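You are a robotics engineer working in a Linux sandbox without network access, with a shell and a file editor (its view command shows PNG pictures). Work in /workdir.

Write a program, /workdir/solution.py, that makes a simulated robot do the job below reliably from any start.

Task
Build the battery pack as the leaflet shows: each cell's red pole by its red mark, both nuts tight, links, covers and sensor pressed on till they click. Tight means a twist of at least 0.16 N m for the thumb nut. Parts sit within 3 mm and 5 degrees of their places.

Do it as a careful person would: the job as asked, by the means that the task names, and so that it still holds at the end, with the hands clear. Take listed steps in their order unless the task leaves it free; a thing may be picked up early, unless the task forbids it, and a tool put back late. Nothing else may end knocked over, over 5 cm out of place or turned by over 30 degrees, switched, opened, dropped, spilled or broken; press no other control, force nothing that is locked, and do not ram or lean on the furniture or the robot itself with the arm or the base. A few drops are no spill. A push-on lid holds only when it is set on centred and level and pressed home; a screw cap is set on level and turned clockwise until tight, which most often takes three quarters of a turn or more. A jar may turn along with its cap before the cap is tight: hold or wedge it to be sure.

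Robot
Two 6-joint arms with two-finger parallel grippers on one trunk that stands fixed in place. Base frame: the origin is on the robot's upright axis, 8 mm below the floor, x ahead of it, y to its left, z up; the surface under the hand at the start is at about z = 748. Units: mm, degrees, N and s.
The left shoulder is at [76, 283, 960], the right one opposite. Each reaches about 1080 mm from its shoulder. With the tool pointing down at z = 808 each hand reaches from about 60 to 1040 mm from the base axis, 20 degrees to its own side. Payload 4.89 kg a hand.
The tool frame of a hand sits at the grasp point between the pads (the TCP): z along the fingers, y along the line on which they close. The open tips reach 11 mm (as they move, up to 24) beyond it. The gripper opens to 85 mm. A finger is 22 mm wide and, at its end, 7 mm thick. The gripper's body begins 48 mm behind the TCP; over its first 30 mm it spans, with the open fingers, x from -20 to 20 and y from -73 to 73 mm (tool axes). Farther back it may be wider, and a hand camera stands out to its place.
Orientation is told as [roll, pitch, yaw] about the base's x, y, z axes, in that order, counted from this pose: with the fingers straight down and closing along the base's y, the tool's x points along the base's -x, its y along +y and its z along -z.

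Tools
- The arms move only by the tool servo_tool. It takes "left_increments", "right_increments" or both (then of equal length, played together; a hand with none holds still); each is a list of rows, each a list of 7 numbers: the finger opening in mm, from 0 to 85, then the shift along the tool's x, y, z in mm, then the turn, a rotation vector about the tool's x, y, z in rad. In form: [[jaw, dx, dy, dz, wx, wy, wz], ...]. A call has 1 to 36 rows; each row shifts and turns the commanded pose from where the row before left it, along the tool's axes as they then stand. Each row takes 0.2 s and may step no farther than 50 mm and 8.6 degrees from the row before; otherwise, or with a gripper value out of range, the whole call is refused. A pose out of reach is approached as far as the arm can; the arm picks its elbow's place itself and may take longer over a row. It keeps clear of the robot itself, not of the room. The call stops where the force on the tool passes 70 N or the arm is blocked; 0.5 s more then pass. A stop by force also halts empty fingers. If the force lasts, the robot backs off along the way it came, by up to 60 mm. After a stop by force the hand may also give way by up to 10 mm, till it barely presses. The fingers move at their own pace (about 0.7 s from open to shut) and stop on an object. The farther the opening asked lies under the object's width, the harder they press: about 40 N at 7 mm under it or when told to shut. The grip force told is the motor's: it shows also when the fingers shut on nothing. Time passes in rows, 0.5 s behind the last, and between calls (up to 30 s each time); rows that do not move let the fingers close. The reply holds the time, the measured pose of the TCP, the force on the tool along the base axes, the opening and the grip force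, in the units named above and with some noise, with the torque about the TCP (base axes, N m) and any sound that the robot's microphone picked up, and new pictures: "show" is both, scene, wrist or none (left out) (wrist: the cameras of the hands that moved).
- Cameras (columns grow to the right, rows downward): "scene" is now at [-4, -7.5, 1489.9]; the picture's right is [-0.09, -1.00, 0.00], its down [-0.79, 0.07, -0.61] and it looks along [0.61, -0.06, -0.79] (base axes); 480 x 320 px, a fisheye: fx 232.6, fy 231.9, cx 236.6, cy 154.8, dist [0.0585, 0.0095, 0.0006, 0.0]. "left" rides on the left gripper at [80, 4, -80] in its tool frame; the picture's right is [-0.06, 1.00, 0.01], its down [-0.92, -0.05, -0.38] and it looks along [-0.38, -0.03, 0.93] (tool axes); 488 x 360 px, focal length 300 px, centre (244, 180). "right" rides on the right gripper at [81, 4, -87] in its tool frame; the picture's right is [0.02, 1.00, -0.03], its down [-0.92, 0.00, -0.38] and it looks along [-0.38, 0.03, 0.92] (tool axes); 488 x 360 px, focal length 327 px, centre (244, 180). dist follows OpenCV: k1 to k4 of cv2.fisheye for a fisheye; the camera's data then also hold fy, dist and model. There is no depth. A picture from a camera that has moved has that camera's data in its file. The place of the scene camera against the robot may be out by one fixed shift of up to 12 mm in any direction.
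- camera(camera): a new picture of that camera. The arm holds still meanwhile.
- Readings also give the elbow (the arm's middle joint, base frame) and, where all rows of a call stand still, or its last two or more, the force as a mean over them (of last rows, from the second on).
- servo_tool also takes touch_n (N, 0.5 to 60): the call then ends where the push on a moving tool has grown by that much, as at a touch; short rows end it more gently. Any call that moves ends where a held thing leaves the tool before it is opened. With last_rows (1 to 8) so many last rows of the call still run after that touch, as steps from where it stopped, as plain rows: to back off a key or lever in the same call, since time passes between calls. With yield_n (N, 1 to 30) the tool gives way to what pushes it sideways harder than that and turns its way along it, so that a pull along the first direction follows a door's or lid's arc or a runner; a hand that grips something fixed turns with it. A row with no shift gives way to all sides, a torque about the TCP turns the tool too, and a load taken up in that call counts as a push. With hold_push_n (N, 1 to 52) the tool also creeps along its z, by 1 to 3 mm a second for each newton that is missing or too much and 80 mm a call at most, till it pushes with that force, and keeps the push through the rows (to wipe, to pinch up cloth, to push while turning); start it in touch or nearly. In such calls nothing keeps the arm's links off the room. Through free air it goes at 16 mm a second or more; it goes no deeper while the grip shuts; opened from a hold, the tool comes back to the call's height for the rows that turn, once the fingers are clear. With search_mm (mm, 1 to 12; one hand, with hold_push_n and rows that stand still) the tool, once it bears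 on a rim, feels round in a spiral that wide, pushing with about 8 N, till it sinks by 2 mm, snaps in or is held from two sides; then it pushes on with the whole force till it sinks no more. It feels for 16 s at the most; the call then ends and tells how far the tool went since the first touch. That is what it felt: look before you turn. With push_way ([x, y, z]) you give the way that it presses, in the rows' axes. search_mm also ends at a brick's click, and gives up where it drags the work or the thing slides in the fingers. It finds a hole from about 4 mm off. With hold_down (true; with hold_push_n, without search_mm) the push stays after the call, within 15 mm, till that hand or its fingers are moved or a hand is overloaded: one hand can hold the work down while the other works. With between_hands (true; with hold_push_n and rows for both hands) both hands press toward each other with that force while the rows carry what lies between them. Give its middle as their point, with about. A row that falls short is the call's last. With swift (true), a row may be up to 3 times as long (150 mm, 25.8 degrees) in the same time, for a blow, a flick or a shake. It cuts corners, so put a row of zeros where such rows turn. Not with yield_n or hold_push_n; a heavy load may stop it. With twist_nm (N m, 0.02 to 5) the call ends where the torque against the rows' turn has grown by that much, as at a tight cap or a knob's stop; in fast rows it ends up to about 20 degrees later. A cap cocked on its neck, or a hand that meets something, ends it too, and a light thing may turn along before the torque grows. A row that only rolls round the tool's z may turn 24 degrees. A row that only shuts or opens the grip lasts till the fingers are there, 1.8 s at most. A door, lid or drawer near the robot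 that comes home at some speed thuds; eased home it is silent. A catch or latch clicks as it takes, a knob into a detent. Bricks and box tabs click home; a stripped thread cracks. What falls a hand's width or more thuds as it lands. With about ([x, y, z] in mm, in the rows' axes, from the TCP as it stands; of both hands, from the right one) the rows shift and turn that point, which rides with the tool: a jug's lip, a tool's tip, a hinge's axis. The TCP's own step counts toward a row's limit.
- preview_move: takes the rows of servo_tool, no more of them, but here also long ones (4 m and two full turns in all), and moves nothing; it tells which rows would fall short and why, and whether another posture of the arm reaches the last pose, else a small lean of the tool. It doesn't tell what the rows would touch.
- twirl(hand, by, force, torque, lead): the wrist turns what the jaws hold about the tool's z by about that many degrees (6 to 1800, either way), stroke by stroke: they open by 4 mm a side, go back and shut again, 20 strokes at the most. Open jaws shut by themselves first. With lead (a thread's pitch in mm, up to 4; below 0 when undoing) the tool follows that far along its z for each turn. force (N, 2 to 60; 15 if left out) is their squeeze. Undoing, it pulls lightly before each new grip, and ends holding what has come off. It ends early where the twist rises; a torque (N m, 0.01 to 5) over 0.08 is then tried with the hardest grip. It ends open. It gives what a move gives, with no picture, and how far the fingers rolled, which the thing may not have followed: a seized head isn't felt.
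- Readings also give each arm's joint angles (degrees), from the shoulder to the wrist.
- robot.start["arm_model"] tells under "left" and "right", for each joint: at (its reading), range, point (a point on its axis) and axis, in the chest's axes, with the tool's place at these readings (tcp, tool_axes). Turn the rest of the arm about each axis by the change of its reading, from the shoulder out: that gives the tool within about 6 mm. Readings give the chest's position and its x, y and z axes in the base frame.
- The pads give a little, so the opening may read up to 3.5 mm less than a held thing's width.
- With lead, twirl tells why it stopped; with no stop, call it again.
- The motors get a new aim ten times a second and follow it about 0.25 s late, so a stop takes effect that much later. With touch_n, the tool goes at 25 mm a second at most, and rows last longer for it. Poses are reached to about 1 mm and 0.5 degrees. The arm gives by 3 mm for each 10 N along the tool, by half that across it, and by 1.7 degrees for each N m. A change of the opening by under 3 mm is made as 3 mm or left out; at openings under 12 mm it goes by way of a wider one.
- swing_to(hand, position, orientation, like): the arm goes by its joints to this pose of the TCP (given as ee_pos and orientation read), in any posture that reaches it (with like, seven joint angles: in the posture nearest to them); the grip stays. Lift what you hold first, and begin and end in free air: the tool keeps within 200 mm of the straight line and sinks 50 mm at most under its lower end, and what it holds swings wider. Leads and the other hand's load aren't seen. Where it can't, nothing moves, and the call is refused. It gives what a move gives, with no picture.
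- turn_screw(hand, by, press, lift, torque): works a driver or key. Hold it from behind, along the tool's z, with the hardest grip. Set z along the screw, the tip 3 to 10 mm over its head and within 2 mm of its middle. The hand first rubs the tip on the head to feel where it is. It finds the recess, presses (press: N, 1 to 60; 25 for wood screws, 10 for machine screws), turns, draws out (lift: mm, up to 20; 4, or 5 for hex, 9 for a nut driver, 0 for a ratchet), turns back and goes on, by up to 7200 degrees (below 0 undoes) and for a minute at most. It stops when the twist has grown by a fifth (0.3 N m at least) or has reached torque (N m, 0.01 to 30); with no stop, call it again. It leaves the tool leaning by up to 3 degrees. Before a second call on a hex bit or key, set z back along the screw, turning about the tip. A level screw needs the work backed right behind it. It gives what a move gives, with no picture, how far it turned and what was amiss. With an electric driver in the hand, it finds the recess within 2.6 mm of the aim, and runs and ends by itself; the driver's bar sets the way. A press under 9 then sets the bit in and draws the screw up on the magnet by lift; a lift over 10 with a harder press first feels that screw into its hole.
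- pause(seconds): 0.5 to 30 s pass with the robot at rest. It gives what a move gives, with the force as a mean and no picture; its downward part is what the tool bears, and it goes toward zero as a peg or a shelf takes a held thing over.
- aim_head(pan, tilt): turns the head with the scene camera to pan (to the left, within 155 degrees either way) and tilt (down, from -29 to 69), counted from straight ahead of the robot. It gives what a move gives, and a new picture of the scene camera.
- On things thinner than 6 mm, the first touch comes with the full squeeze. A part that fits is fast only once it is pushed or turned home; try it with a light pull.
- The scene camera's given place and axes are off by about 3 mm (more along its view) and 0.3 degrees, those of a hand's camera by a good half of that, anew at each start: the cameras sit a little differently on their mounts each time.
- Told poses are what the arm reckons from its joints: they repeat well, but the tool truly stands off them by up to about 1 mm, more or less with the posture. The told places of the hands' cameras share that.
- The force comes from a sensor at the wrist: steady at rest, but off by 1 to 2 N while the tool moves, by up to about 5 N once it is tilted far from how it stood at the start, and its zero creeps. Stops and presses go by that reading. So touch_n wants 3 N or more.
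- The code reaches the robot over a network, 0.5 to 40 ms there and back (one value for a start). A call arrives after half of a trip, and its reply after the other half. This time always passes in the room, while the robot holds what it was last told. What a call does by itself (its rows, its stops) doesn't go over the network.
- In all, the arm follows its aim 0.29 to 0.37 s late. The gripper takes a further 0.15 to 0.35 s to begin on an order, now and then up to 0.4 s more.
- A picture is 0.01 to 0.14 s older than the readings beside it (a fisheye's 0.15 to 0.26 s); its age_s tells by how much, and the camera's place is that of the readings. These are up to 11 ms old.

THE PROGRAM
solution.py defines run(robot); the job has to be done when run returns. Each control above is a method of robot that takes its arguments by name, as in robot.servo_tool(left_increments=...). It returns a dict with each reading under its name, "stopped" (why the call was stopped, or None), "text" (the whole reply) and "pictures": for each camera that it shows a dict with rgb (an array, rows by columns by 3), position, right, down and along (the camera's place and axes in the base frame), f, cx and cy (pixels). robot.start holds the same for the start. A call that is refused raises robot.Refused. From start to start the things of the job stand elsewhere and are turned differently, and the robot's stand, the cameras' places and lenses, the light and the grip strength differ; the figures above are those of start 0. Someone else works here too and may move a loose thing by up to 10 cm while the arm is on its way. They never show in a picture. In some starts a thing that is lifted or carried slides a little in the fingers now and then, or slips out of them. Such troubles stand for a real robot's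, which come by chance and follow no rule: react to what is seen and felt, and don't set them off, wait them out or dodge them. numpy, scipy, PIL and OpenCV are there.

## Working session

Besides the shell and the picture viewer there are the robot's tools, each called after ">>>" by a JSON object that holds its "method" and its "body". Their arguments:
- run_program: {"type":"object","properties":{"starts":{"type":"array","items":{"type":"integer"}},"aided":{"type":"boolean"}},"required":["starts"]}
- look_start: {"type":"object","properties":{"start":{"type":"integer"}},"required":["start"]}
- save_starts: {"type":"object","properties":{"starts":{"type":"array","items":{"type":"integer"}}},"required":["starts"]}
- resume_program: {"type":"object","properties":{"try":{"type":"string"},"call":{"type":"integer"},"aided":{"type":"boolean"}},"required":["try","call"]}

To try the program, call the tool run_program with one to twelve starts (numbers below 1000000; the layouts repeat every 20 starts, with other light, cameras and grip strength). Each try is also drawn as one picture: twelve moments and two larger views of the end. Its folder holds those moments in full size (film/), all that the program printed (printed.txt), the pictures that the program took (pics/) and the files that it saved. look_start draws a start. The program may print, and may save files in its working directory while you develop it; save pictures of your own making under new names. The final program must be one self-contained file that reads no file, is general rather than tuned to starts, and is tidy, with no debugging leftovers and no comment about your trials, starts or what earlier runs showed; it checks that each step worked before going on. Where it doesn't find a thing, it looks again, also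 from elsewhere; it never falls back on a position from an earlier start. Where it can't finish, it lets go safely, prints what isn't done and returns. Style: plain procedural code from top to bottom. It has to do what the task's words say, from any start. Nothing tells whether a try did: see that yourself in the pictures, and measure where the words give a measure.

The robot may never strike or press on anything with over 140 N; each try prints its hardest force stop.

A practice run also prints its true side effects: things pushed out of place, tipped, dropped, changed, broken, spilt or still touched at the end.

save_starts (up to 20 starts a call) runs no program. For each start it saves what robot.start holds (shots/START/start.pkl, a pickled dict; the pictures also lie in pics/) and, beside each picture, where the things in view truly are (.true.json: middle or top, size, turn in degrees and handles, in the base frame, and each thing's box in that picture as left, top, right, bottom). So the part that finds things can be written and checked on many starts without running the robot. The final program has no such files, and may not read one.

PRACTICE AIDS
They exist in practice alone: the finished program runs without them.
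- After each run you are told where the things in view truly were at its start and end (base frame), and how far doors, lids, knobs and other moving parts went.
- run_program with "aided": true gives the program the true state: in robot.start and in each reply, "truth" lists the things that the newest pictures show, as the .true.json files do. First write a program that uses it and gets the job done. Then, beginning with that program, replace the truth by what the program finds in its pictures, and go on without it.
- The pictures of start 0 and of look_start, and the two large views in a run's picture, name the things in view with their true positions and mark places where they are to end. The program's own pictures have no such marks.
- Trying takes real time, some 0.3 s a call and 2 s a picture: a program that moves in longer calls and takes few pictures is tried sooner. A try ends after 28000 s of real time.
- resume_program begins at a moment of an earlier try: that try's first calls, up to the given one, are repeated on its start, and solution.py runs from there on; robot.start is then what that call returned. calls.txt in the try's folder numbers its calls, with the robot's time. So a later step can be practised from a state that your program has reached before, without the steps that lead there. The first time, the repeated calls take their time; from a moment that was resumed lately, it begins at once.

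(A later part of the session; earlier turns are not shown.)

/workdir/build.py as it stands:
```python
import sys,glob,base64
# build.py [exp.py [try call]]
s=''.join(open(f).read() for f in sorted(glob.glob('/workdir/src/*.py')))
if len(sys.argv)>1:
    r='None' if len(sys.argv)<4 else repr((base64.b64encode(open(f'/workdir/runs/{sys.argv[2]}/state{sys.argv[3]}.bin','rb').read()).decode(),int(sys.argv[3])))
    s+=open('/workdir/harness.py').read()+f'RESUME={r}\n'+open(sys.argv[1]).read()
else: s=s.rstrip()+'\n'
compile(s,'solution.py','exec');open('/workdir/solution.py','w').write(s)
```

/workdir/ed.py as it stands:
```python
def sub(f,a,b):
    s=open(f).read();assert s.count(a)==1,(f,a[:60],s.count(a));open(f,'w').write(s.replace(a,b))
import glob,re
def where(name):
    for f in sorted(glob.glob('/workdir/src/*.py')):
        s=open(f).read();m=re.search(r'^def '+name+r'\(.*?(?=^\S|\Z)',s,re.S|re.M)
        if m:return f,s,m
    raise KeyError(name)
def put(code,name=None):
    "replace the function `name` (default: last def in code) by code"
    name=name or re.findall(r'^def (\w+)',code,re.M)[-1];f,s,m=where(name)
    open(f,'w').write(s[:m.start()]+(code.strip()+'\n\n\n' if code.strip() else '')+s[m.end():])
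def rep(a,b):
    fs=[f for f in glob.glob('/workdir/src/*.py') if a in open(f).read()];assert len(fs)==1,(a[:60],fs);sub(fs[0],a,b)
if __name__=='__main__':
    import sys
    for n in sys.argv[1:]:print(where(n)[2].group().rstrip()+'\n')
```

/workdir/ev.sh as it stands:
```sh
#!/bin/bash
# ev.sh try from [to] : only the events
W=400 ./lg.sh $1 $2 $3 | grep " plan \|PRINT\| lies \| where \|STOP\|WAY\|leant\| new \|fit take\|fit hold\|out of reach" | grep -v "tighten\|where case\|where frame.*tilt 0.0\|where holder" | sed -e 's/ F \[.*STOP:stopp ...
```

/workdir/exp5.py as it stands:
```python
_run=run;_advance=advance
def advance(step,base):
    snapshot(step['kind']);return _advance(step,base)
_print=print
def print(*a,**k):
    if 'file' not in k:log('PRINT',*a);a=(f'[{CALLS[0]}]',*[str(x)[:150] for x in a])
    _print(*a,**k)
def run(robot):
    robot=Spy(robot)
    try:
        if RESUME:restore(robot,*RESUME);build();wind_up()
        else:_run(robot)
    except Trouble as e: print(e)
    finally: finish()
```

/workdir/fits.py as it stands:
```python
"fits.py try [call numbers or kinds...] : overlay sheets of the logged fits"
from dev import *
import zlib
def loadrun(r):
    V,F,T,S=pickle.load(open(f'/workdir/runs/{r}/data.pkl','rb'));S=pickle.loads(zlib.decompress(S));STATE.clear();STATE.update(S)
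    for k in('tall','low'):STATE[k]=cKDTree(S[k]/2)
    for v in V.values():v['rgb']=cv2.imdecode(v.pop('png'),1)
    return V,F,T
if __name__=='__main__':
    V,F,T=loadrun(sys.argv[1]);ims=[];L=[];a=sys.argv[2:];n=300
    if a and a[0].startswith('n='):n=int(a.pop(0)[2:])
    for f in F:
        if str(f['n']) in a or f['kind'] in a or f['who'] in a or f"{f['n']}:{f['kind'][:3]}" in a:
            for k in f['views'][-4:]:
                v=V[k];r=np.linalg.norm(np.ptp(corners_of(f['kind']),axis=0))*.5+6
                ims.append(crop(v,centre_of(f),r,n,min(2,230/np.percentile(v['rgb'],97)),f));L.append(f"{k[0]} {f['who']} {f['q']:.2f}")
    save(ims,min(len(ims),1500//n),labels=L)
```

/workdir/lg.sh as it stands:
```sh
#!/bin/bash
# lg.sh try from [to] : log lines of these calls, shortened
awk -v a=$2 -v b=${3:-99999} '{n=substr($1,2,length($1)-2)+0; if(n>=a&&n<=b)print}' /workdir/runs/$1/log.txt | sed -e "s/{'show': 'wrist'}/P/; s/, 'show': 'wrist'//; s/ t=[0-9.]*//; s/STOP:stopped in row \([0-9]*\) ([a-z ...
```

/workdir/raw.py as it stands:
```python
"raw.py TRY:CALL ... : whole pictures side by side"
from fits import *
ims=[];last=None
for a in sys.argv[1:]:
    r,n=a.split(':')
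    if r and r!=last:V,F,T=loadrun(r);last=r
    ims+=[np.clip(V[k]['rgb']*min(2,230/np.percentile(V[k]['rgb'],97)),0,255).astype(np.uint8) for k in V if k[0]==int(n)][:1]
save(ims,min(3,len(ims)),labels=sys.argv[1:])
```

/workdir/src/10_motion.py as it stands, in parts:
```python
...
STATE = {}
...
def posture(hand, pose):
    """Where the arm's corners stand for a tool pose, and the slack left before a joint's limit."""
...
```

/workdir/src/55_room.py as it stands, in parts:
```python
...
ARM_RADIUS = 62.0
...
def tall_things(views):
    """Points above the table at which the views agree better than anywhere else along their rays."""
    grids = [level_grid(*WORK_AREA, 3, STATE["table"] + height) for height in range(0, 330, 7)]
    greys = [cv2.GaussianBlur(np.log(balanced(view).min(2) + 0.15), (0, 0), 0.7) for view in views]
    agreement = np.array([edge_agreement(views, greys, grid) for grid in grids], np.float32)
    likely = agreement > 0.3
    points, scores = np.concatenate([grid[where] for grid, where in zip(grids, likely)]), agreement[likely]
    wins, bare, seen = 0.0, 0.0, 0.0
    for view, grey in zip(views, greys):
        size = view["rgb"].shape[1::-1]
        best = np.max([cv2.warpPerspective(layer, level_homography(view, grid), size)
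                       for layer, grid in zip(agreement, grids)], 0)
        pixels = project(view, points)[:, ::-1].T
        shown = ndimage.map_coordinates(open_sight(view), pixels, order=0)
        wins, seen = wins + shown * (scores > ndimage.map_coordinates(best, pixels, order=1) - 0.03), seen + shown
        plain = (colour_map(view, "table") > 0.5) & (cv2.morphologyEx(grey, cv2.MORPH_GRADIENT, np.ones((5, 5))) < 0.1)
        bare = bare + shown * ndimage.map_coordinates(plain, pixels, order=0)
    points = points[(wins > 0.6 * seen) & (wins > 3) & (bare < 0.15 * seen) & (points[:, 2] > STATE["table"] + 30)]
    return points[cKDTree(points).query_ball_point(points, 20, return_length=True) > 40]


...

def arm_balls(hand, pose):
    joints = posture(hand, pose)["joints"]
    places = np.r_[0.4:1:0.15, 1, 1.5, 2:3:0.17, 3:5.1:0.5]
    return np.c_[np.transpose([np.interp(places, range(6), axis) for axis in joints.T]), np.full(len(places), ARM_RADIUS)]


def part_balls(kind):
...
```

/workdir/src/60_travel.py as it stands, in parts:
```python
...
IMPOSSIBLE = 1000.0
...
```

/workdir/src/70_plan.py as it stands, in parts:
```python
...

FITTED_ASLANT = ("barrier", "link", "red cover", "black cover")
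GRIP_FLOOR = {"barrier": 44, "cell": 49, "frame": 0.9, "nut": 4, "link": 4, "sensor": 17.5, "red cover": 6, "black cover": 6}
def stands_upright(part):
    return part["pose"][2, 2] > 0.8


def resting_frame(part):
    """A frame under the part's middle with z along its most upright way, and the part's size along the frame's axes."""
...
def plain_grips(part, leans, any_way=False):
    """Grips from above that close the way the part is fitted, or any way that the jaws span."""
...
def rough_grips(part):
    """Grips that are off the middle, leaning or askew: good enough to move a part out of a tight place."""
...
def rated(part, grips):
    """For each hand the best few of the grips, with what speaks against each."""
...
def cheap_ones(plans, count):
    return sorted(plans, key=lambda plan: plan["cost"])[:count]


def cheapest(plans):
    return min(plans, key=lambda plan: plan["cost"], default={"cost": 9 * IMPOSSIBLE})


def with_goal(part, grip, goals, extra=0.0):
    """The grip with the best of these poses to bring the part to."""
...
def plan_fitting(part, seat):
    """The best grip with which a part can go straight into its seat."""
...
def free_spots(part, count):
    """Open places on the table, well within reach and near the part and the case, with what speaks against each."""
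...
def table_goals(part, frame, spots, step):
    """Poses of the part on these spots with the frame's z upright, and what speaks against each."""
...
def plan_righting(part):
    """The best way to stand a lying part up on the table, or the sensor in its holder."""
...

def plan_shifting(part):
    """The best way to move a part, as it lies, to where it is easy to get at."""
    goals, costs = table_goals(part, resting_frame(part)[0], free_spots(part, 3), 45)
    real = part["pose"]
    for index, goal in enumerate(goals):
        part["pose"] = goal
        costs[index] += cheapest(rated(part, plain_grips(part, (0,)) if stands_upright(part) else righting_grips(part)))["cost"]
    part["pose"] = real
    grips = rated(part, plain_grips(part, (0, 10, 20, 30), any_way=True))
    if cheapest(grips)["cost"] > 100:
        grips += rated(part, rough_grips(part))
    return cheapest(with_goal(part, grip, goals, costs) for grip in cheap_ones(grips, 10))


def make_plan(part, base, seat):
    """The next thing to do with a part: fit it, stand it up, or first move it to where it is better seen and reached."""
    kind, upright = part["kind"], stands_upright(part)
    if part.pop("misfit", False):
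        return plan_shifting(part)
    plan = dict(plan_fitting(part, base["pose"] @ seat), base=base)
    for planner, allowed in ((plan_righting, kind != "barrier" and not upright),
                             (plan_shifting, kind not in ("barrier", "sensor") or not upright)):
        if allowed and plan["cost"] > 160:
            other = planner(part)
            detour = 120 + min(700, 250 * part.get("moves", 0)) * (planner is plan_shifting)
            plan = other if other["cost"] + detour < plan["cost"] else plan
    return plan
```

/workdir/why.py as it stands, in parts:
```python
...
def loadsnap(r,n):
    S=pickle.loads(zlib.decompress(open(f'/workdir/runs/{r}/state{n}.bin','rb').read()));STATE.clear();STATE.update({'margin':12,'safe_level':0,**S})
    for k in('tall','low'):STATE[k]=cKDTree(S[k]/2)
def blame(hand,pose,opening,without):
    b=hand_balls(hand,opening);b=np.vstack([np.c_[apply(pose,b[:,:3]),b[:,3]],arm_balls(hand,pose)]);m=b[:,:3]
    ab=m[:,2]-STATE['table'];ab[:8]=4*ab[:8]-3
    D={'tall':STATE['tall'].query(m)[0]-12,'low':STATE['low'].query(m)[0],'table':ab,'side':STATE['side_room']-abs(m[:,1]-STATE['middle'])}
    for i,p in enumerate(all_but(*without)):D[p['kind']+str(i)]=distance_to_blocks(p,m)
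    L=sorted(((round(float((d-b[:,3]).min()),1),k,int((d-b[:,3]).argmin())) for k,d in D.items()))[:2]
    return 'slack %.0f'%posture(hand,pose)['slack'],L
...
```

View /workdir/v/a.jpg

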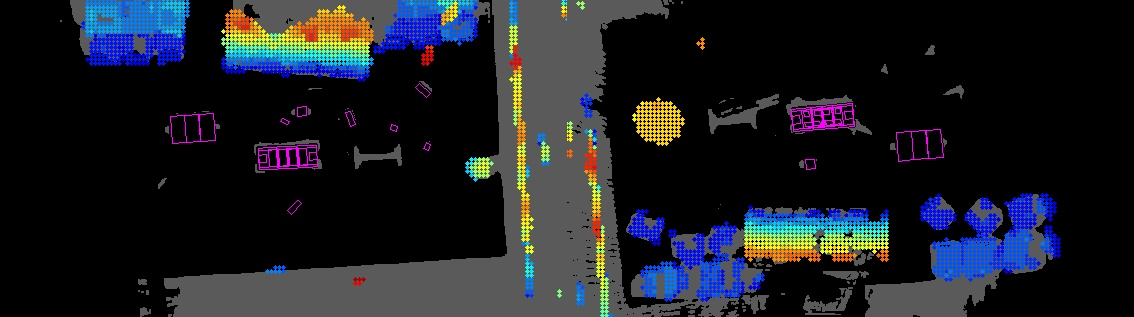

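```bash
cd /workdir && export OMP_NUM_THREADS=1 OPENBLAS_NUM_THREADS=1 && python - <<'E'
from why import *
import glob
from scipy.sparse.csgraph import connected_components
for d in sorted(glob.glob('runs/02[89]*')+glob.glob('runs/03*')):
    fs=sorted(glob.glob(d+'/state*.bin'))
    if not fs:continue
    loadsnap(d.split('/')[1],fs[0].split('state')[-1][:-4]);P=STATE['tall'].data
    P=P[(P[:,2]>STATE['table']+150)&(abs(P[:,1]-STATE['middle'])<620)]
    t=cKDTree(P);n,l=connected_components(t.sparse_distance_matrix(t,26))
    out=[]
    for i in range(n):
        Q=P[l==i];c=len(np.unique(Q[:,:2],axis=0))
        if c<22:out.append((Q[:,:2].mean(0).round().tolist(),int(Q[:,2].max()-STATE['table']),c))
    if out:print(d[5:],out)
E
```

```text
028_start19 [([469.0, 499.0], 188, 20), ([911.0, -521.0], 320, 18), ([1082.0, -678.0], 236, 20), ([1162.0, -479.0], 236, 8), ([1182.0, -672.0], 260, 10)]
029_start10 [([696.0, -593.0], 193, 21)]
029_start11 [([1160.0, -551.0], 329, 19)]
029_start2 [([1053.0, -419.0], 273, 18), ([1160.0, -432.0], 225, 11), ([1187.0, -499.0], 201, 12)]
029_start6 [([860.0, -566.0], 188, 21)]
029_start7 [([887.0, -427.0], 203, 21)]
029_start9 [([518.0, -587.0], 189, 21), ([983.0, -559.0], 333, 10), ([1004.0, -488.0], 189, 3), ([1109.0, -658.0], 213, 8), ([1164.0, -696.0], 165, 1)]
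030_start13 [([1053.0, -527.0], 321, 17), ([1155.0, -594.0], 249, 18), ([1135.0, -478.0], 201, 10)]
030_start15 [([653.0, 239.0], 184, 16), ([910.0, -573.0], 304, 8), ([977.0, -568.0], 328, 9), ([1033.0, -673.0], 220, 20), ([1058.0, -523.0], 172, 3), ([1109.0, -508.0], 208, 8), ([1122.0, -738.0], 184, 4)]
030_start2 [([1053.0, 445.0], 249, 20)]
030_start8 [([378.0, 38.0], 190, 14), ([1161.0, 524.0], 334, 17)]
030_start9 [([975.0, -549.0], 333, 12), ([1119.0, -645.0], 189, 8), ([1162.0, -696.0], 177, 3)]
031_start1 [([1018.0, -440.0], 314, 18)]
031_start13 [([929.0, -458.0], 333, 5), ([1050.0, -532.0], 309, 9), ([1188.0, -601.0], 273, 15)]
031_start3 [([653.0, 594.0], 196, 21), ([1060.0, -428.0], 304, 3)]
031_start4 [([564.0, -546.0], 193, 19), ([1190.0, -498.0], 229, 10)]
031_start5 [([1186.0, -202.0], 241, 6)]
031_start8 [([378.0, 38.0], 190, 14), ([1182.0, 529.0], 334, 7)]
032_start20 [([1039.0, -452.0], 332, 10), ([1149.0, -391.0], 260, 5)]
032_start29 [([518.0, -581.0], 190, 17), ([960.0, -504.0], 310, 1), ([1080.0, -648.0], 250, 9)]
032_start31 [([562.0, 586.0], 172, 4), ([1016.0, -465.0], 328, 18), ([1062.0, 450.0], 232, 4)]
032_start34 [([320.0, -735.0], 188, 3), ([890.0, 215.0], 200, 21), ([906.0, -588.0], 272, 4), ([1122.0, 396.0], 164, 2)]
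032_start37 [([259.0, -14.0], 308, 5), ([916.0, -476.0], 308, 6), ([1168.0, -641.0], 284, 8), ([1189.0, -587.0], 224, 8)]
032_start38 [([575.0, -511.0], 187, 19), ([972.0, -493.0], 331, 6), ([1073.0, -561.0], 271, 19), ([1191.0, -564.0], 235, 8)]
032_start39 [([468.0, 500.0], 200, 20), ([1091.0, -682.0], 236, 18), ([1188.0, -504.0], 272, 5)]
033_start23 [([653.0, 593.0], 197, 19)]
033_start24 [([264.0, -723.0], 217, 4), ([918.0, -540.0], 313, 6)]
033_start27 [([888.0, -424.0], 191, 20), ([1009.0, -402.0], 311, 15), ([1094.0, -389.0], 263, 5), ([1113.0, -442.0], 263, 8), ([1115.0, 481.0], 239, 9), ([1152.0, -416.0], 203, 13)]
033_start28 [([1068.0, 447.0], 250, 4)]
033_start30 [([356.0, -226.0], 325, 5), ([696.0, -596.0], 205, 21), ([1030.0, -433.0], 313, 12), ([1155.0, -498.0], 241, 14)]
033_start32 [([936.0, 408.0], 325, 11), ([1060.0, -498.0], 325, 12)]
033_start35 [([654.0, 239.0], 197, 14), ([999.0, -581.0], 317, 8), ([1060.0, -478.0], 305, 18), ([1126.0, -739.0], 257, 5)]
```

```bash
cd /workdir && export OMP_NUM_THREADS=1 OPENBLAS_NUM_THREADS=1 && python - <<'E'
from ed import *
rep('''    points = points[(wins > 0.6 * seen) & (wins > 3) & (bare < 0.15 * seen) & (points[:, 2] > STATE["table"] + 30)]
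''','''    heights = points[:, 2] - STATE["table"]
    points = points[(wins > 0.6 * seen) & (wins > 3) & (bare < 0.15 * seen) & (heights > 30) & (heights < 298)]
''')
put('''def arm_balls(hand, pose):
    """Balls along the arm, from the upper arm, which is stouter, round the elbow to the wrist."""
    places = np.r_[0.4:0.9:0.15, 1, 1.5, 2:3:0.17, 3:5.1:0.5]
    middles = [np.interp(places, range(6), axis) for axis in posture(hand, pose)["joints"].T]
    return np.c_[np.transpose(middles), ARM_RADIUS + 14 * (places < 2)]
''')
put('''def plan_onward(part, base, seat):
    """The best way to fit a part as it lies, or else to stand it up."""
    plan = dict(plan_fitting(part, base["pose"] @ seat), base=base)
    if plan["cost"] < 160 or part["kind"] == "barrier" or stands_upright(part):
        return plan
    righting = plan_righting(part)
    return cheapest([plan, dict(righting, cost=righting["cost"] + DETOUR)])


def plan_shifting(part, base, seat):
    """The best way to move a part, as it lies, to a place from which it is easy to go on."""
    grips = rated(part, plain_grips(part, (0, 10, 20, 30), any_way=True))
    if cheapest(grips)["cost"] > 100:
        grips += rated(part, rough_grips(part))
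    if cheapest(grips)["cost"] >= IMPOSSIBLE:
        return cheapest(grips)
    goals, costs = table_goals(part, resting_frame(part)[0], free_spots(part, 3), 45)
    real = part["pose"]
    for index, part["pose"] in enumerate(goals):
        costs[index] += min(500, plan_onward(part, base, seat)["cost"])
    part["pose"] = real
    return cheapest(with_goal(part, grip, goals, costs + DETOUR) for grip in cheap_ones(grips, 10))
''','plan_shifting')
put('''def make_plan(part, base, seat):
    """The next thing to do with a part: fit it, stand it up, or first move it to where it is better seen and reached."""
    if part.pop("misfit", False):
        return plan_shifting(part, base, seat)
    plan = plan_onward(part, base, seat)
    topples = part["kind"] in ("barrier", "sensor") and stands_upright(part)
    if topples or plan["cost"] < min(IMPOSSIBLE, 200 + 250 * part.get("moves", 0)):
        return plan
    return cheapest([plan, plan_shifting(part, base, seat)])
''')
rep('FITTED_ASLANT = (','DETOUR = 120\nFITTED_ASLANT = (')
E
(time python mock.py 033_start30 371) 2>&1 | tail -12 | cut -c1-900 & (time python mock.py 033_start28 $(grep snapshot runs/033_start28/log.txt | head -1 | tr -dc 0-9)) 2>&1 | tail -22 | cut -c1-1200; wait
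```

```text
sensor: no hand gets at it
sensor: no hand gets at it
sensor: no hand gets at it
sensor: no hand gets at it
sensor: no hand gets at it
sensor: no hand gets at it
sensor: no hand gets at it
calls [145]

real	0m42.037s
user	0m41.616s
sys	0m0.058s
barrier right 10 fuss 10 10 case;barrier right 10 fuss 10 23 case;barrier right 20 fuss 20 21 case;cell left 0 fuss 0 19 case;cell right 20 fuss 20 65 case;cell right 20 fuss 20 172 table;cell left 0 fuss 0 19 case;cell right 0 fuss 0 150 table;cell left 0 fuss 0 18 case;frame left 31 fuss 41 2157 table;frame left 31 fuss 72 2153 table;frame left 26 fuss 54 2150 table;frame left 31 fuss 66 2155 table;frame left 26 fuss 75 2146 table;frame left 26 fuss 51 2158 table;frame left 26 fuss 53 2147 table;frame left 30 fuss 77 2162 table;frame left 26 fuss 80 2149 table;frame left 32 fuss 61 2150 table;frame left 26 fuss 67 2150 table;frame left 26 fuss 47 2152 table;frame left 31 fuss 72 2150 table;frame left 26 fuss 78 2144 table;frame left 32 fuss 72 2149 table;frame left 26 fuss 62 2149 table;frame left 31 fuss 42 2155 table;frame left 26 fuss 61 2148 table;frame left 26 fuss 71 2156 table;frame left 31 fuss 46 2153 table;frame left 26 fuss 63 2158 table;frame left 26 fuss 78 2145 table;frame left 31 fuss 59 2154 table;frame left 26 fuss 71 2147 table;frame left 31 fuss 55 2152 table;frame left 26 fuss 50 2152 table;frame left 26 fuss 53 2151 table;frame left 31 fuss 51 2153 table;fram
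frame: no hand gets at it
frame: no hand gets at it
frame: no hand gets at it
frame: no hand gets at it
frame: no hand gets at it
frame: no hand gets at it
frame: no hand gets at it
frame: no hand gets at it
frame: no hand gets at it
frame: no hand gets at it
frame: no hand gets at it
frame: no hand gets at it
frame: no hand gets at it
frame: no hand gets at it
calls [163]

real	3m52.826s
user	3m51.264s
sys	0m1.113s
```

```bash
cd /workdir && export OMP_NUM_THREADS=1 OPENBLAS_NUM_THREADS=1 && sed -i "s/STATE.update({'margin':12,'safe_level':0,\*\*S})/STATE.update({'margin':12,'safe_level':0,'dice':np.random.default_rng(0),**S})/" why.py && python - <<'E'
from why import *
from fits import loadrun
import time
V,F,T=loadrun('033_start28')
for n,call in((178,180),(187,190)):
    loadsnap('033_start28',n)
    st=next(s for s in STATE['steps'] if not s['done']);p=[q for q in STATE['parts'] if q['kind']=='frame'][0];p['pose']=[f for f in F if f['n']==call][-1]['pose']
    t=time.time();g=make_plan(p,STATE['case'],st['seat']);print(g['cost'],g['hand'],'base' in g,blame(g['hand'],g['pose'],g['opening'],[p]),time.time()-t)
loadsnap('033_start30',371)
P=STATE['tall'].data;STATE['tall']=cKDTree(P[np.hypot(P[:,0]-356,P[:,1]+226)>60])
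p=[q for q in STATE['parts'] if q['kind']=='sensor'][0];print(p, [q for q in STATE['parts'] if q['kind']=='holder'])
st=[s for s in STATE['steps'] if s['kind']=='sensor'][0];base=[q for q in STATE['parts'] if q['kind']=='frame'][0]
print(make_plan(p,base,st['seat'])['cost'])
E
```

```text
221.87207880667432 left False ('slack 47', [(11.5, 'tall', 56), (12.8, 'low', 3)]) 3.747776508331299
21.654444015901028 left True ('slack 50', [(3.8, 'low', 8), (9.5, 'table', 8)]) 0.0666651725769043
{'kind': 'sensor', 'pose': array([[ -0.91,  -0.  ,   0.4 , 832.54],
       [  0.4 ,  -0.  ,   0.91, -13.96],
       [  0.  ,   1.  ,   0.  , 748.62],
       [  0.  ,   0.  ,   0.  ,   1.  ]]), 'score': 1.9710944690574124, 'sure': False} [{'kind': 'holder', 'pose': array([[  0.06,   1.  ,   0.  , 865.96],
       [ -1.  ,   0.06,   0.  , -54.63],
       [  0.  ,   0.  ,   1.  , 741.89],
       [  0.  ,   0.  ,   0.  ,   1.  ]]), 'score': 2.6424145785727147, 'sure': False}]
134.45381475455804
```

```bash
cd /workdir && python build.py exp5.py
```

```text
(no output)
```

>>> {"method": "run_program", "body": {"starts": [110,108,101,103,105,106,109,113], "aided": true}}

```text
start 110: the program ran to its end; ended at 1528 s after 312 calls; force stops 0; side effects: none; picture: runs/034_start110/film.png
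truly, at the start (base frame, mm): prismatic cell middle [617.0, 77.0, 786.0], turned -84.0 degrees; prismatic cell middle [619.0, 162.0, 786.0], turned -23.0 degrees; prismatic cell middle [555.0, 213.0, 786.0], turned 18.0 degrees; prismatic cell middle [638.0, 345.0, 786.0], turned -126.0 degrees; heat barrier middle [814.0, 316.0, 777.0], turned -87.0 degrees; heat barrier middle [817.0, 273.0, 777.0], turned -87.0 degrees; heat barrier middle [820.0, 231.0, 777.0], turned -87.0 degrees; top frame middle [618.0, -224.0, 746.0], turned -73.0 degrees; thumb nut middle [733.0, -178.0, 750.0], turned -11.0 degrees; thumb nut middle [826.0, -158.0, 750.0], turned -99.0 degrees; cell link middle [918.0, -94.0, 750.0], turned 97.0 degrees; cell link middle [846.0, -200.0, 750.0], turned 21.0 degrees; pole cover middle [818.0, -331.0, 750.0], turned -100.0 degrees; pole cover middle [762.0, -431.0, 750.0], turned 162.0 degrees; temperature sensor middle [837.0, -6.0, 749.0], turned 67.0 degrees; pack case middle [729.0, -13.0, 786.0], turned -87.0 degrees
truly, at the end (base frame, mm): prismatic cell middle [726.0, 34.0, 790.0], turned -87.0 degrees; prismatic cell middle [729.0, -27.0, 790.0], turned -87.0 degrees; prismatic cell middle [727.0, 3.0, 790.0], turned 93.0 degrees; prismatic cell middle [731.0, -57.0, 790.0], turned 93.0 degrees; heat barrier middle [730.0, -42.0, 783.0], turned -87.0 degrees; heat barrier middle [728.0, -12.0, 783.0], turned -87.0 degrees; heat barrier middle [727.0, 18.0, 783.0], turned -87.0 degrees; top frame middle [627.0, -86.0, 746.0], turned -92.0 degrees; thumb nut middle [733.0, -178.0, 750.0], turned -11.0 degrees; thumb nut middle [826.0, -158.0, 750.0], turned -99.0 degrees; cell link middle [918.0, -94.0, 750.0], turned 97.0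 degrees; cell link middle [846.0, -200.0, 750.0], turned 21.0 degrees; cell link middle [930.0, -417.0, 750.0], turned -131.0 degrees; pole cover middle [818.0, -331.0, 750.0], turned -100.0 degrees; pole cover middle [762.0, -431.0, 750.0], turned 162.0 degrees; temperature sensor middle [837.0, -6.0, 749.0], turned 67.0 degrees
[150] frame: it has slipped out of the fingers
[203] frame: it is not to be seen
[255] frame: it is not to be seen
[311] frame: it is not to be seen
[312] not done: frame, nut, nut, link, link, link, sensor, red cover, black cover

start 108: the program ran to its end; ended at 2289 s after 586 calls; force stops 0; side effects: none; picture: runs/034_start108/film.png
truly, at the start (base frame, mm): prismatic cell middle [950.0, -94.0, 779.0], turned 74.0 degrees; prismatic cell middle [782.0, -40.0, 779.0], turned 164.0 degrees; prismatic cell middle [1002.0, -228.0, 779.0], turned 79.0 degrees; prismatic cell middle [897.0, -296.0, 779.0], turned 12.0 degrees; heat barrier middle [769.0, -249.0, 769.0], turned 95.0 degrees; heat barrier middle [766.0, -205.0, 769.0], turned 95.0 degrees; heat barrier middle [762.0, -161.0, 769.0], turned 95.0 degrees; top frame middle [891.0, 302.0, 746.0], turned 108.0 degrees; thumb nut middle [774.0, 222.0, 741.0], turned -121.0 degrees; thumb nut middle [661.0, 97.0, 741.0], turned 65.0 degrees; cell link middle [634.0, 163.0, 740.0], turned 1.0 degrees; cell link middle [757.0, 352.0, 740.0], turned -139.0 degrees; cell link middle [584.0, 378.0, 740.0], turned -23.0 degrees; pole cover middle [738.0, 217.0, 743.0], turned 75.0 degrees; pole cover middle [677.0, 289.0, 741.0], turned -29.0 degrees; temperature sensor middle [708.0, 88.0, 744.0], turned -118.0 degrees
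truly, at the end (base frame, mm): prismatic cell middle [845.0, 98.0, 782.0], turned 95.0 degrees; prismatic cell middle [843.0, 130.0, 782.0], turned -85.0 degrees; heat barrier middle [844.0, 114.0, 775.0], turned 95.0 degrees; heat barrier middle [847.0, 83.0, 775.0], turned 95.0 degrees; heat barrier middle [850.0, 51.0, 775.0], turned 95.0 degrees; top frame middle [848.0, 82.0, 815.0], turned 95.0 degrees; thumb nut middle [854.0, 3.0, 826.0], turned -174.0 degrees; thumb nut middle [841.0, 162.0, 826.0], turned -107.0 degrees; cell link middle [835.0, 50.0, 827.0], turned 95.0 degrees; cell link middle [829.0, 112.0, 827.0], turned 95.0 degrees; cell link middle [863.0, 84.0, 827.0], turned 95.0 degrees; pole cover middle [868.0, 37.0, 828.0], turned -133.0 degrees; pole cover middle [859.0, 131.0, 828.0], turned 96.0 degrees; temperature sensor middle [832.0, 81.0, 827.0], turned -36.0 degrees
[190] frame: the fingers stand 28.3 mm apart, which does not fit the part
[203] frame: the fingers met something on their way to it
[586] the pack is built

start 101: the program ran to its end; ended at 1882 s after 473 calls; force stops 0; side effects: none; picture: runs/034_start101/film.png
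truly, at the start (base frame, mm): prismatic cell middle [495.0, 101.0, 773.0], turned 120.0 degrees; prismatic cell middle [640.0, 245.0, 773.0], turned -154.0 degrees; prismatic cell middle [574.0, 218.0, 773.0], turned 62.0 degrees; prismatic cell middle [719.0, 415.0, 773.0], turned 102.0 degrees; heat barrier middle [733.0, 331.0, 764.0], turned -86.0 degrees; heat barrier middle [736.0, 291.0, 764.0], turned -86.0 degrees; heat barrier middle [738.0, 247.0, 764.0], turned -86.0 degrees; top frame middle [565.0, -300.0, 733.0], turned -78.0 degrees; thumb nut middle [755.0, -153.0, 737.0], turned -56.0 degrees; thumb nut middle [719.0, -288.0, 737.0], turned 11.0 degrees; cell link middle [814.0, -352.0, 737.0], turned -131.0 degrees; cell link middle [869.0, -129.0, 737.0], turned -56.0 degrees; cell link middle [824.0, -273.0, 737.0], turned -45.0 degrees; pole cover middle [733.0, -74.0, 738.0], turned -62.0 degrees; pole cover middle [734.0, -196.0, 738.0], turned -57.0 degrees; temperature sensor middle [765.0, 41.0, 736.0], turned -179.0 degrees
truly, at the end (base frame, mm): prismatic cell middle [646.0, 49.0, 777.0], turned -86.0 degrees; prismatic cell middle [648.0, 19.0, 777.0], turned 94.0 degrees; prismatic cell middle [650.0, -11.0, 777.0], turned -86.0 degrees; prismatic cell middle [652.0, -40.0, 777.0], turned 93.0 degrees; heat barrier middle [651.0, -26.0, 770.0], turned -86.0 degrees; heat barrier middle [650.0, 4.0, 770.0], turned -86.0 degrees; heat barrier middle [648.0, 34.0, 770.0], turned -86.0 degrees; top frame middle [649.0, 5.0, 808.0], turned -86.0 degrees; thumb nut middle [644.0, 80.0, 818.0], turned -154.0 degrees; thumb nut middle [654.0, -72.0, 818.0], turned -22.0 degrees; cell link middle [634.0, 4.0, 819.0], turned 94.0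 degrees; cell link middle [662.0, 36.0, 819.0], turned 94.0 degrees; cell link middle [666.0, -24.0, 819.0], turned 94.0 degrees; pole cover middle [631.0, 49.0, 821.0], turned -176.0 degrees; pole cover middle [638.0, -41.0, 821.0], turned -149.0 degrees; temperature sensor middle [664.0, 6.0, 819.0], turned 94.0 degrees
[473] the pack is built

start 103: the program ran to its end; ended at 2089 s after 519 calls; force stops 0; side effects: none; picture: runs/034_start103/film.png
truly, at the start (base frame, mm): prismatic cell middle [476.0, 239.0, 783.0], turned -113.0 degrees; prismatic cell middle [544.0, 334.0, 783.0], turned -29.0 degrees; prismatic cell middle [430.0, 350.0, 783.0], turned 39.0 degrees; prismatic cell middle [520.0, 463.0, 783.0], turned -114.0 degrees; heat barrier middle [650.0, 439.0, 774.0], turned -86.0 degrees; heat barrier middle [654.0, 396.0, 774.0], turned -86.0 degrees; heat barrier middle [657.0, 353.0, 774.0], turned -86.0 degrees; top frame middle [488.0, -120.0, 742.0], turned -71.0 degrees; thumb nut middle [677.0, -55.0, 746.0], turned 144.0 degrees; thumb nut middle [821.0, -126.0, 746.0], turned -26.0 degrees; cell link middle [776.0, 52.0, 746.0], turned -94.0 degrees; cell link middle [753.0, -92.0, 746.0], turned -159.0 degrees; cell link middle [665.0, -134.0, 746.0], turned -166.0 degrees; pole cover middle [749.0, -174.0, 747.0], turned -163.0 degrees; pole cover middle [797.0, -228.0, 747.0], turned 28.0 degrees; temperature sensor middle [624.0, -28.0, 745.0], turned -96.0 degrees
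truly, at the end (base frame, mm): prismatic cell middle [565.0, 155.0, 787.0], turned -86.0 degrees; prismatic cell middle [569.0, 94.0, 787.0], turned -86.0 degrees; prismatic cell middle [567.0, 124.0, 787.0], turned 94.0 degrees; prismatic cell middle [572.0, 63.0, 787.0], turned 94.0 degrees; heat barrier middle [570.0, 78.0, 780.0], turned -86.0 degrees; heat barrier middle [568.0, 109.0, 780.0], turned -86.0 degrees; top frame middle [569.0, 109.0, 819.0], turned -86.0 degrees; thumb nut middle [563.0, 187.0, 829.0], turned -14.0 degrees; thumb nut middle [574.0, 31.0, 829.0], turned -70.0 degrees; cell link middle [582.0, 141.0, 831.0], turned 94.0 degrees; cell link middle [586.0, 80.0, 831.0], turned -86.0 degrees; cell link middle [553.0, 108.0, 831.0], turned 94.0 degrees; pole cover middle [550.0, 154.0, 832.0], turned -149.0 degrees; pole cover middle [557.0, 62.0, 832.0], turned -148.0 degrees; temperature sensor middle [584.0, 110.0, 831.0], turned 33.0 degrees
[519] the pack is built

start 105: the program ran to its end; ended at 1807 s after 461 calls; force stops 0; side effects: none; picture: runs/034_start105/film.png
truly, at the start (base frame, mm): prismatic cell middle [701.0, 141.0, 774.0], turned 110.0 degrees; prismatic cell middle [531.0, 391.0, 774.0], turned -114.0 degrees; prismatic cell middle [527.0, 314.0, 774.0], turned 58.0 degrees; prismatic cell middle [572.0, 459.0, 774.0], turned -153.0 degrees; heat barrier middle [696.0, 374.0, 765.0], turned -86.0 degrees; heat barrier middle [699.0, 331.0, 765.0], turned -86.0 degrees; heat barrier middle [702.0, 288.0, 765.0], turned -86.0 degrees; top frame middle [501.0, -127.0, 733.0], turned -66.0 degrees; thumb nut middle [601.0, -129.0, 738.0], turned -45.0 degrees; thumb nut middle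 [799.0, -245.0, 738.0], turned -153.0 degrees; cell link middle [766.0, -71.0, 737.0], turned 74.0 degrees; cell link middle [832.0, -97.0, 737.0], turned -110.0 degrees; cell link middle [743.0, -182.0, 737.0], turned -76.0 degrees; pole cover middle [727.0, -129.0, 738.0], turned 166.0 degrees; pole cover middle [762.0, -272.0, 738.0], turned -149.0 degrees; temperature sensor middle [794.0, -9.0, 736.0], turned -99.0 degrees
truly, at the end (base frame, mm): prismatic cell middle [610.0, 91.0, 778.0], turned -87.0 degrees; prismatic cell middle [612.0, 61.0, 778.0], turned 93.0 degrees; prismatic cell middle [614.0, 30.0, 778.0], turned -86.0 degrees; prismatic cell middle [616.0, 0.0, 778.0], turned 93.0 degrees; heat barrier middle [615.0, 15.0, 771.0], turned -86.0 degrees; heat barrier middle [613.0, 45.0, 771.0], turned -86.0 degrees; heat barrier middle [611.0, 75.0, 771.0], turned -86.0 degrees; top frame middle [613.0, 45.0, 810.0], turned -86.0 degrees; thumb nut middle [608.0, 122.0, 820.0], turned -17.0 degrees; thumb nut middle [618.0, -32.0, 820.0], turned -7.0 degrees; cell link middle [626.0, 76.0, 821.0], turned -87.0 degrees; cell link middle [630.0, 15.0, 821.0], turned -86.0 degrees; cell link middle [598.0, 44.0, 821.0], turned 93.0 degrees; pole cover middle [595.0, 90.0, 823.0], turned -176.0 degrees; pole cover middle [601.0, -2.0, 823.0], turned -176.0 degrees; temperature sensor middle [628.0, 46.0, 821.0], turned -11.0 degrees
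[153] frame: the fingers stand 0.0 mm apart, which does not fit the part
[461] the pack is built

start 106: the program ran to its end; ended at 1776 s after 456 calls; force stops 0; side effects: none; picture: runs/034_start106/film.png
truly, at the start (base frame, mm): prismatic cell middle [718.0, 179.0, 790.0], turned -20.0 degrees; prismatic cell middle [773.0, 167.0, 790.0], turned 150.0 degrees; prismatic cell middle [558.0, 204.0, 790.0], turned 83.0 degrees; prismatic cell middle [671.0, 330.0, 790.0], turned -2.0 degrees; heat barrier middle [860.0, 313.0, 780.0], turned -94.0 degrees; heat barrier middle [857.0, 271.0, 780.0], turned -94.0 degrees; heat barrier middle [854.0, 228.0, 780.0], turned -94.0 degrees; top frame middle [624.0, -222.0, 750.0], turned -73.0 degrees; thumb nut middle [902.0, -278.0, 754.0], turned -88.0 degrees; cell link middle [928.0, -343.0, 753.0], turned -60.0 degrees; cell link middle [823.0, -42.0, 753.0], turned -63.0 degrees; cell link middle [747.0, -309.0, 753.0], turned -158.0 degrees; pole cover middle [883.0, -238.0, 754.0], turned -25.0 degrees; pole cover middle [838.0, -143.0, 754.0], turned -47.0 degrees; temperature sensor middle [863.0, -61.0, 766.0], turned -94.0 degrees; paper towel roll middle [817.0, 521.0, 862.0], turned 140.0 degrees
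truly, at the end (base frame, mm): prismatic cell middle [731.0, -16.0, 793.0], turned -94.0 degrees; prismatic cell middle [735.0, 43.0, 793.0], turned -94.0 degrees; prismatic cell middle [733.0, 13.0, 793.0], turned 86.0 degrees; prismatic cell middle [729.0, -47.0, 793.0], turned 86.0 degrees; heat barrier middle [731.0, -32.0, 786.0], turned -94.0 degrees; heat barrier middle [732.0, -2.0, 786.0], turned -94.0 degrees; heat barrier middle [734.0, 28.0, 786.0], turned -94.0 degrees; top frame middle [732.0, -1.0, 824.0], turned -94.0 degrees; thumb nut middle [737.0, 73.0, 834.0], turned 144.0 degrees; thumb nut middle [727.0, -77.0, 834.0], turned 69.0 degrees; cell link middle [717.0, 0.0, 835.0], turned 86.0 degrees; cell link middle [749.0, 28.0, 835.0], turned 86.0 degrees; cell link middle [745.0, -32.0, 835.0], turned -94.0 degrees; pole cover middle [720.0, 44.0, 837.0], turned -104.0 degrees; pole cover middle [714.0, -45.0, 837.0], turned -157.0 degrees; temperature sensor middle [747.0, -2.0, 835.0], turned -71.0 degrees
[149] frame: the fingers met something on their way to it
[456] the pack is built

start 109: the program ran to its end; ended at 2101 s after 532 calls; force stops 0; side effects: none; picture: runs/034_start109/film.png
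truly, at the start (base frame, mm): prismatic cell middle [606.0, 115.0, 790.0], turned -158.0 degrees; prismatic cell middle [804.0, 46.0, 790.0], turned -77.0 degrees; prismatic cell middle [692.0, 181.0, 790.0], turned -134.0 degrees; prismatic cell middle [686.0, 262.0, 790.0], turned 104.0 degrees; heat barrier middle [835.0, 231.0, 780.0], turned -96.0 degrees; heat barrier middle [831.0, 191.0, 780.0], turned -96.0 degrees; heat barrier middle [826.0, 147.0, 780.0], turned -96.0 degrees; top frame middle [657.0, -345.0, 763.0], turned -101.0 degrees; thumb nut middle [772.0, -149.0, 754.0], turned 116.0 degrees; thumb nut middle [850.0, -181.0, 754.0], turned 133.0 degrees; cell link middle [764.0, -278.0, 753.0], turned -47.0 degrees; cell link middle [808.0, -402.0, 753.0], turned -91.0 degrees; cell link middle [958.0, -323.0, 753.0], turned -98.0 degrees; pole cover middle [835.0, -323.0, 756.0], turned -75.0 degrees; pole cover middle [723.0, -424.0, 754.0], turned -72.0 degrees; temperature sensor middle [767.0, -30.0, 752.0], turned -125.0 degrees
truly, at the end (base frame, mm): prismatic cell middle [693.0, -91.0, 793.0], turned -97.0 degrees; prismatic cell middle [700.0, -32.0, 793.0], turned -97.0 degrees; prismatic cell middle [697.0, -62.0, 793.0], turned 83.0 degrees; prismatic cell middle [690.0, -121.0, 793.0], turned 83.0 degrees; heat barrier middle [691.0, -106.0, 786.0], turned -97.0 degrees; heat barrier middle [695.0, -76.0, 786.0], turned -97.0 degrees; top frame middle [696.0, -76.0, 825.0], turned -96.0 degrees; thumb nut middle [704.0, -1.0, 834.0], turned 177.0 degrees; thumb nut middle [686.0, -152.0, 834.0], turned -155.0 degrees; cell link middle [714.0, -48.0, 836.0], turned -96.0 degrees; cell link middle [707.0, -107.0, 836.0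], turned -97.0 degrees; cell link middle [681.0, -74.0, 836.0], turned 84.0 degrees; pole cover middle [686.0, -30.0, 837.0], turned 132.0 degrees; pole cover middle [676.0, -119.0, 837.0], turned 174.0 degrees; temperature sensor middle [711.0, -78.0, 836.0], turned -146.0 degrees
[399] link: no hand gets at it
[407] link: the fingers met something on their way to it
[445] sensor: the fingers met something on their way to it
[532] the pack is built

start 113: the program ran to its end; ended at 1817 s after 443 calls; force stops 0; side effects: none; picture: runs/034_start113/film.png
truly, at the start (base frame, mm): prismatic cell middle [641.0, 166.0, 780.0], turned -21.0 degrees; prismatic cell middle [855.0, 46.0, 780.0], turned 101.0 degrees; prismatic cell middle [615.0, 288.0, 780.0], turned -102.0 degrees; prismatic cell middle [666.0, 349.0, 780.0], turned 7.0 degrees; heat barrier middle [800.0, 290.0, 771.0], turned -92.0 degrees; heat barrier middle [799.0, 245.0, 771.0], turned -92.0 degrees; heat barrier middle [797.0, 200.0, 771.0], turned -92.0 degrees; top frame middle [576.0, -227.0, 738.0], turned -95.0 degrees; thumb nut middle [690.0, -191.0, 742.0], turned 113.0 degrees; thumb nut middle [795.0, -315.0, 742.0], turned -93.0 degrees; cell link middle [838.0, -213.0, 742.0], turned -42.0 degrees; cell link middle [790.0, -223.0, 742.0], turned -94.0 degrees; cell link middle [650.0, -474.0, 742.0], turned -29.0 degrees; pole cover middle [723.0, -298.0, 743.0], turned -86.0 degrees; pole cover middle [682.0, -411.0, 743.0], turned -105.0 degrees; temperature sensor middle [829.0, -32.0, 741.0], turned -137.0 degrees
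truly, at the end (base frame, mm): prismatic cell middle [684.0, -46.0, 784.0], turned -92.0 degrees; prismatic cell middle [686.0, 17.0, 784.0], turned -92.0 degrees; prismatic cell middle [685.0, -15.0, 784.0], turned 88.0 degrees; prismatic cell middle [683.0, -79.0, 784.0], turned 88.0 degrees; heat barrier middle [683.0, -63.0, 776.0], turned -92.0 degrees; heat barrier middle [684.0, -31.0, 776.0], turned -92.0 degrees; heat barrier middle [685.0, 1.0, 776.0], turned -92.0 degrees; top frame middle [685.0, -30.0, 817.0], turned -92.0 degrees; thumb nut middle [687.0, 49.0, 828.0], turned -150.0 degrees; thumb nut middle [682.0, -111.0, 828.0], turned 111.0 degrees; cell link middle [702.0, 1.0, 829.0], turned 89.0 degrees; cell link middle [700.0, -63.0, 829.0], turned -92.0 degrees; cell link middle [669.0, -30.0, 829.0], turned 88.0 degrees; pole cover middle [671.0, 18.0, 831.0], turned 179.0 degrees; pole cover middle [668.0, -78.0, 831.0], turned 151.0 degrees; temperature sensor middle [701.0, -31.0, 829.0], turned 164.0 degrees
[443] the pack is built
```

```bash
cd /workdir && export OMP_NUM_THREADS=1 OPENBLAS_NUM_THREADS=1 && grep -c leant runs/034*/log.txt | tr '\n' ' '; echo; W=150 ./ev.sh 034_start110 146 175 | head -20; python raw.py 034_start110:150 :153 :154 :155 :156 :158
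```

```text
runs/034_start101/log.txt:0 runs/034_start103/log.txt:0 runs/034_start105/log.txt:0 runs/034_start106/log.txt:0 runs/034_start108/log.txt:0 runs/034_start109/log.txt:0 runs/034_start110/log.txt:0 runs/034_start113/log.txt:0 
[146] fit take frame 0.90 at [ 618.12 -224.45 742.82] yaw -73.5 tilt 0.3
[150] insert>travel>follow r 21 P [714.3,-38.2,884.2] STOP 15 (right hand): the held thing left the tool; the commanded pose is now th 
[150] PRINT frame: it has slipped out of the fingers
[156] new frame [731 -11 826]0.88 [741 20 821]0.74 [725 43 887]0.68 [ 701 -167 767]0.62
[158] lies frame 0.16 lead 0.34 at [713.46 -48.27 827.67] z axis [0.83 0.31 0.46]
[160] lies frame 0.15 lead 0.00 at [660.23 -90.67 765.43] z axis [-0.08 -0.83 0.55]
[163] lies frame 0.06 lead 0.07 at [661.96 -61.6 769.39] z axis [-0.02 -0. 1. ]
[165] lies frame 0.08 lead 0.12 at [682.17 -24.7 738.94] z axis [0. 0. 1.]
[167] lies frame 0.09 lead 0.59 at [748.65 65.76 875.33] z axis [-0.81 -0.02 0.59]
[171] new frame [702 -13 828]0.75 [749 21 825]0.68 [ 717 -286 824]0.68 [ 702 -159 769]0.66
[173] lies frame 0.18 lead 0.24 at [720.8 -11.83 823.46] z axis [ 0.84 -0.08 0.54]
[175] lies frame 0.14 lead 0.09 at [695. -41.06 823.09] z axis [ 0.87 -0.02 0.5 ]
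```

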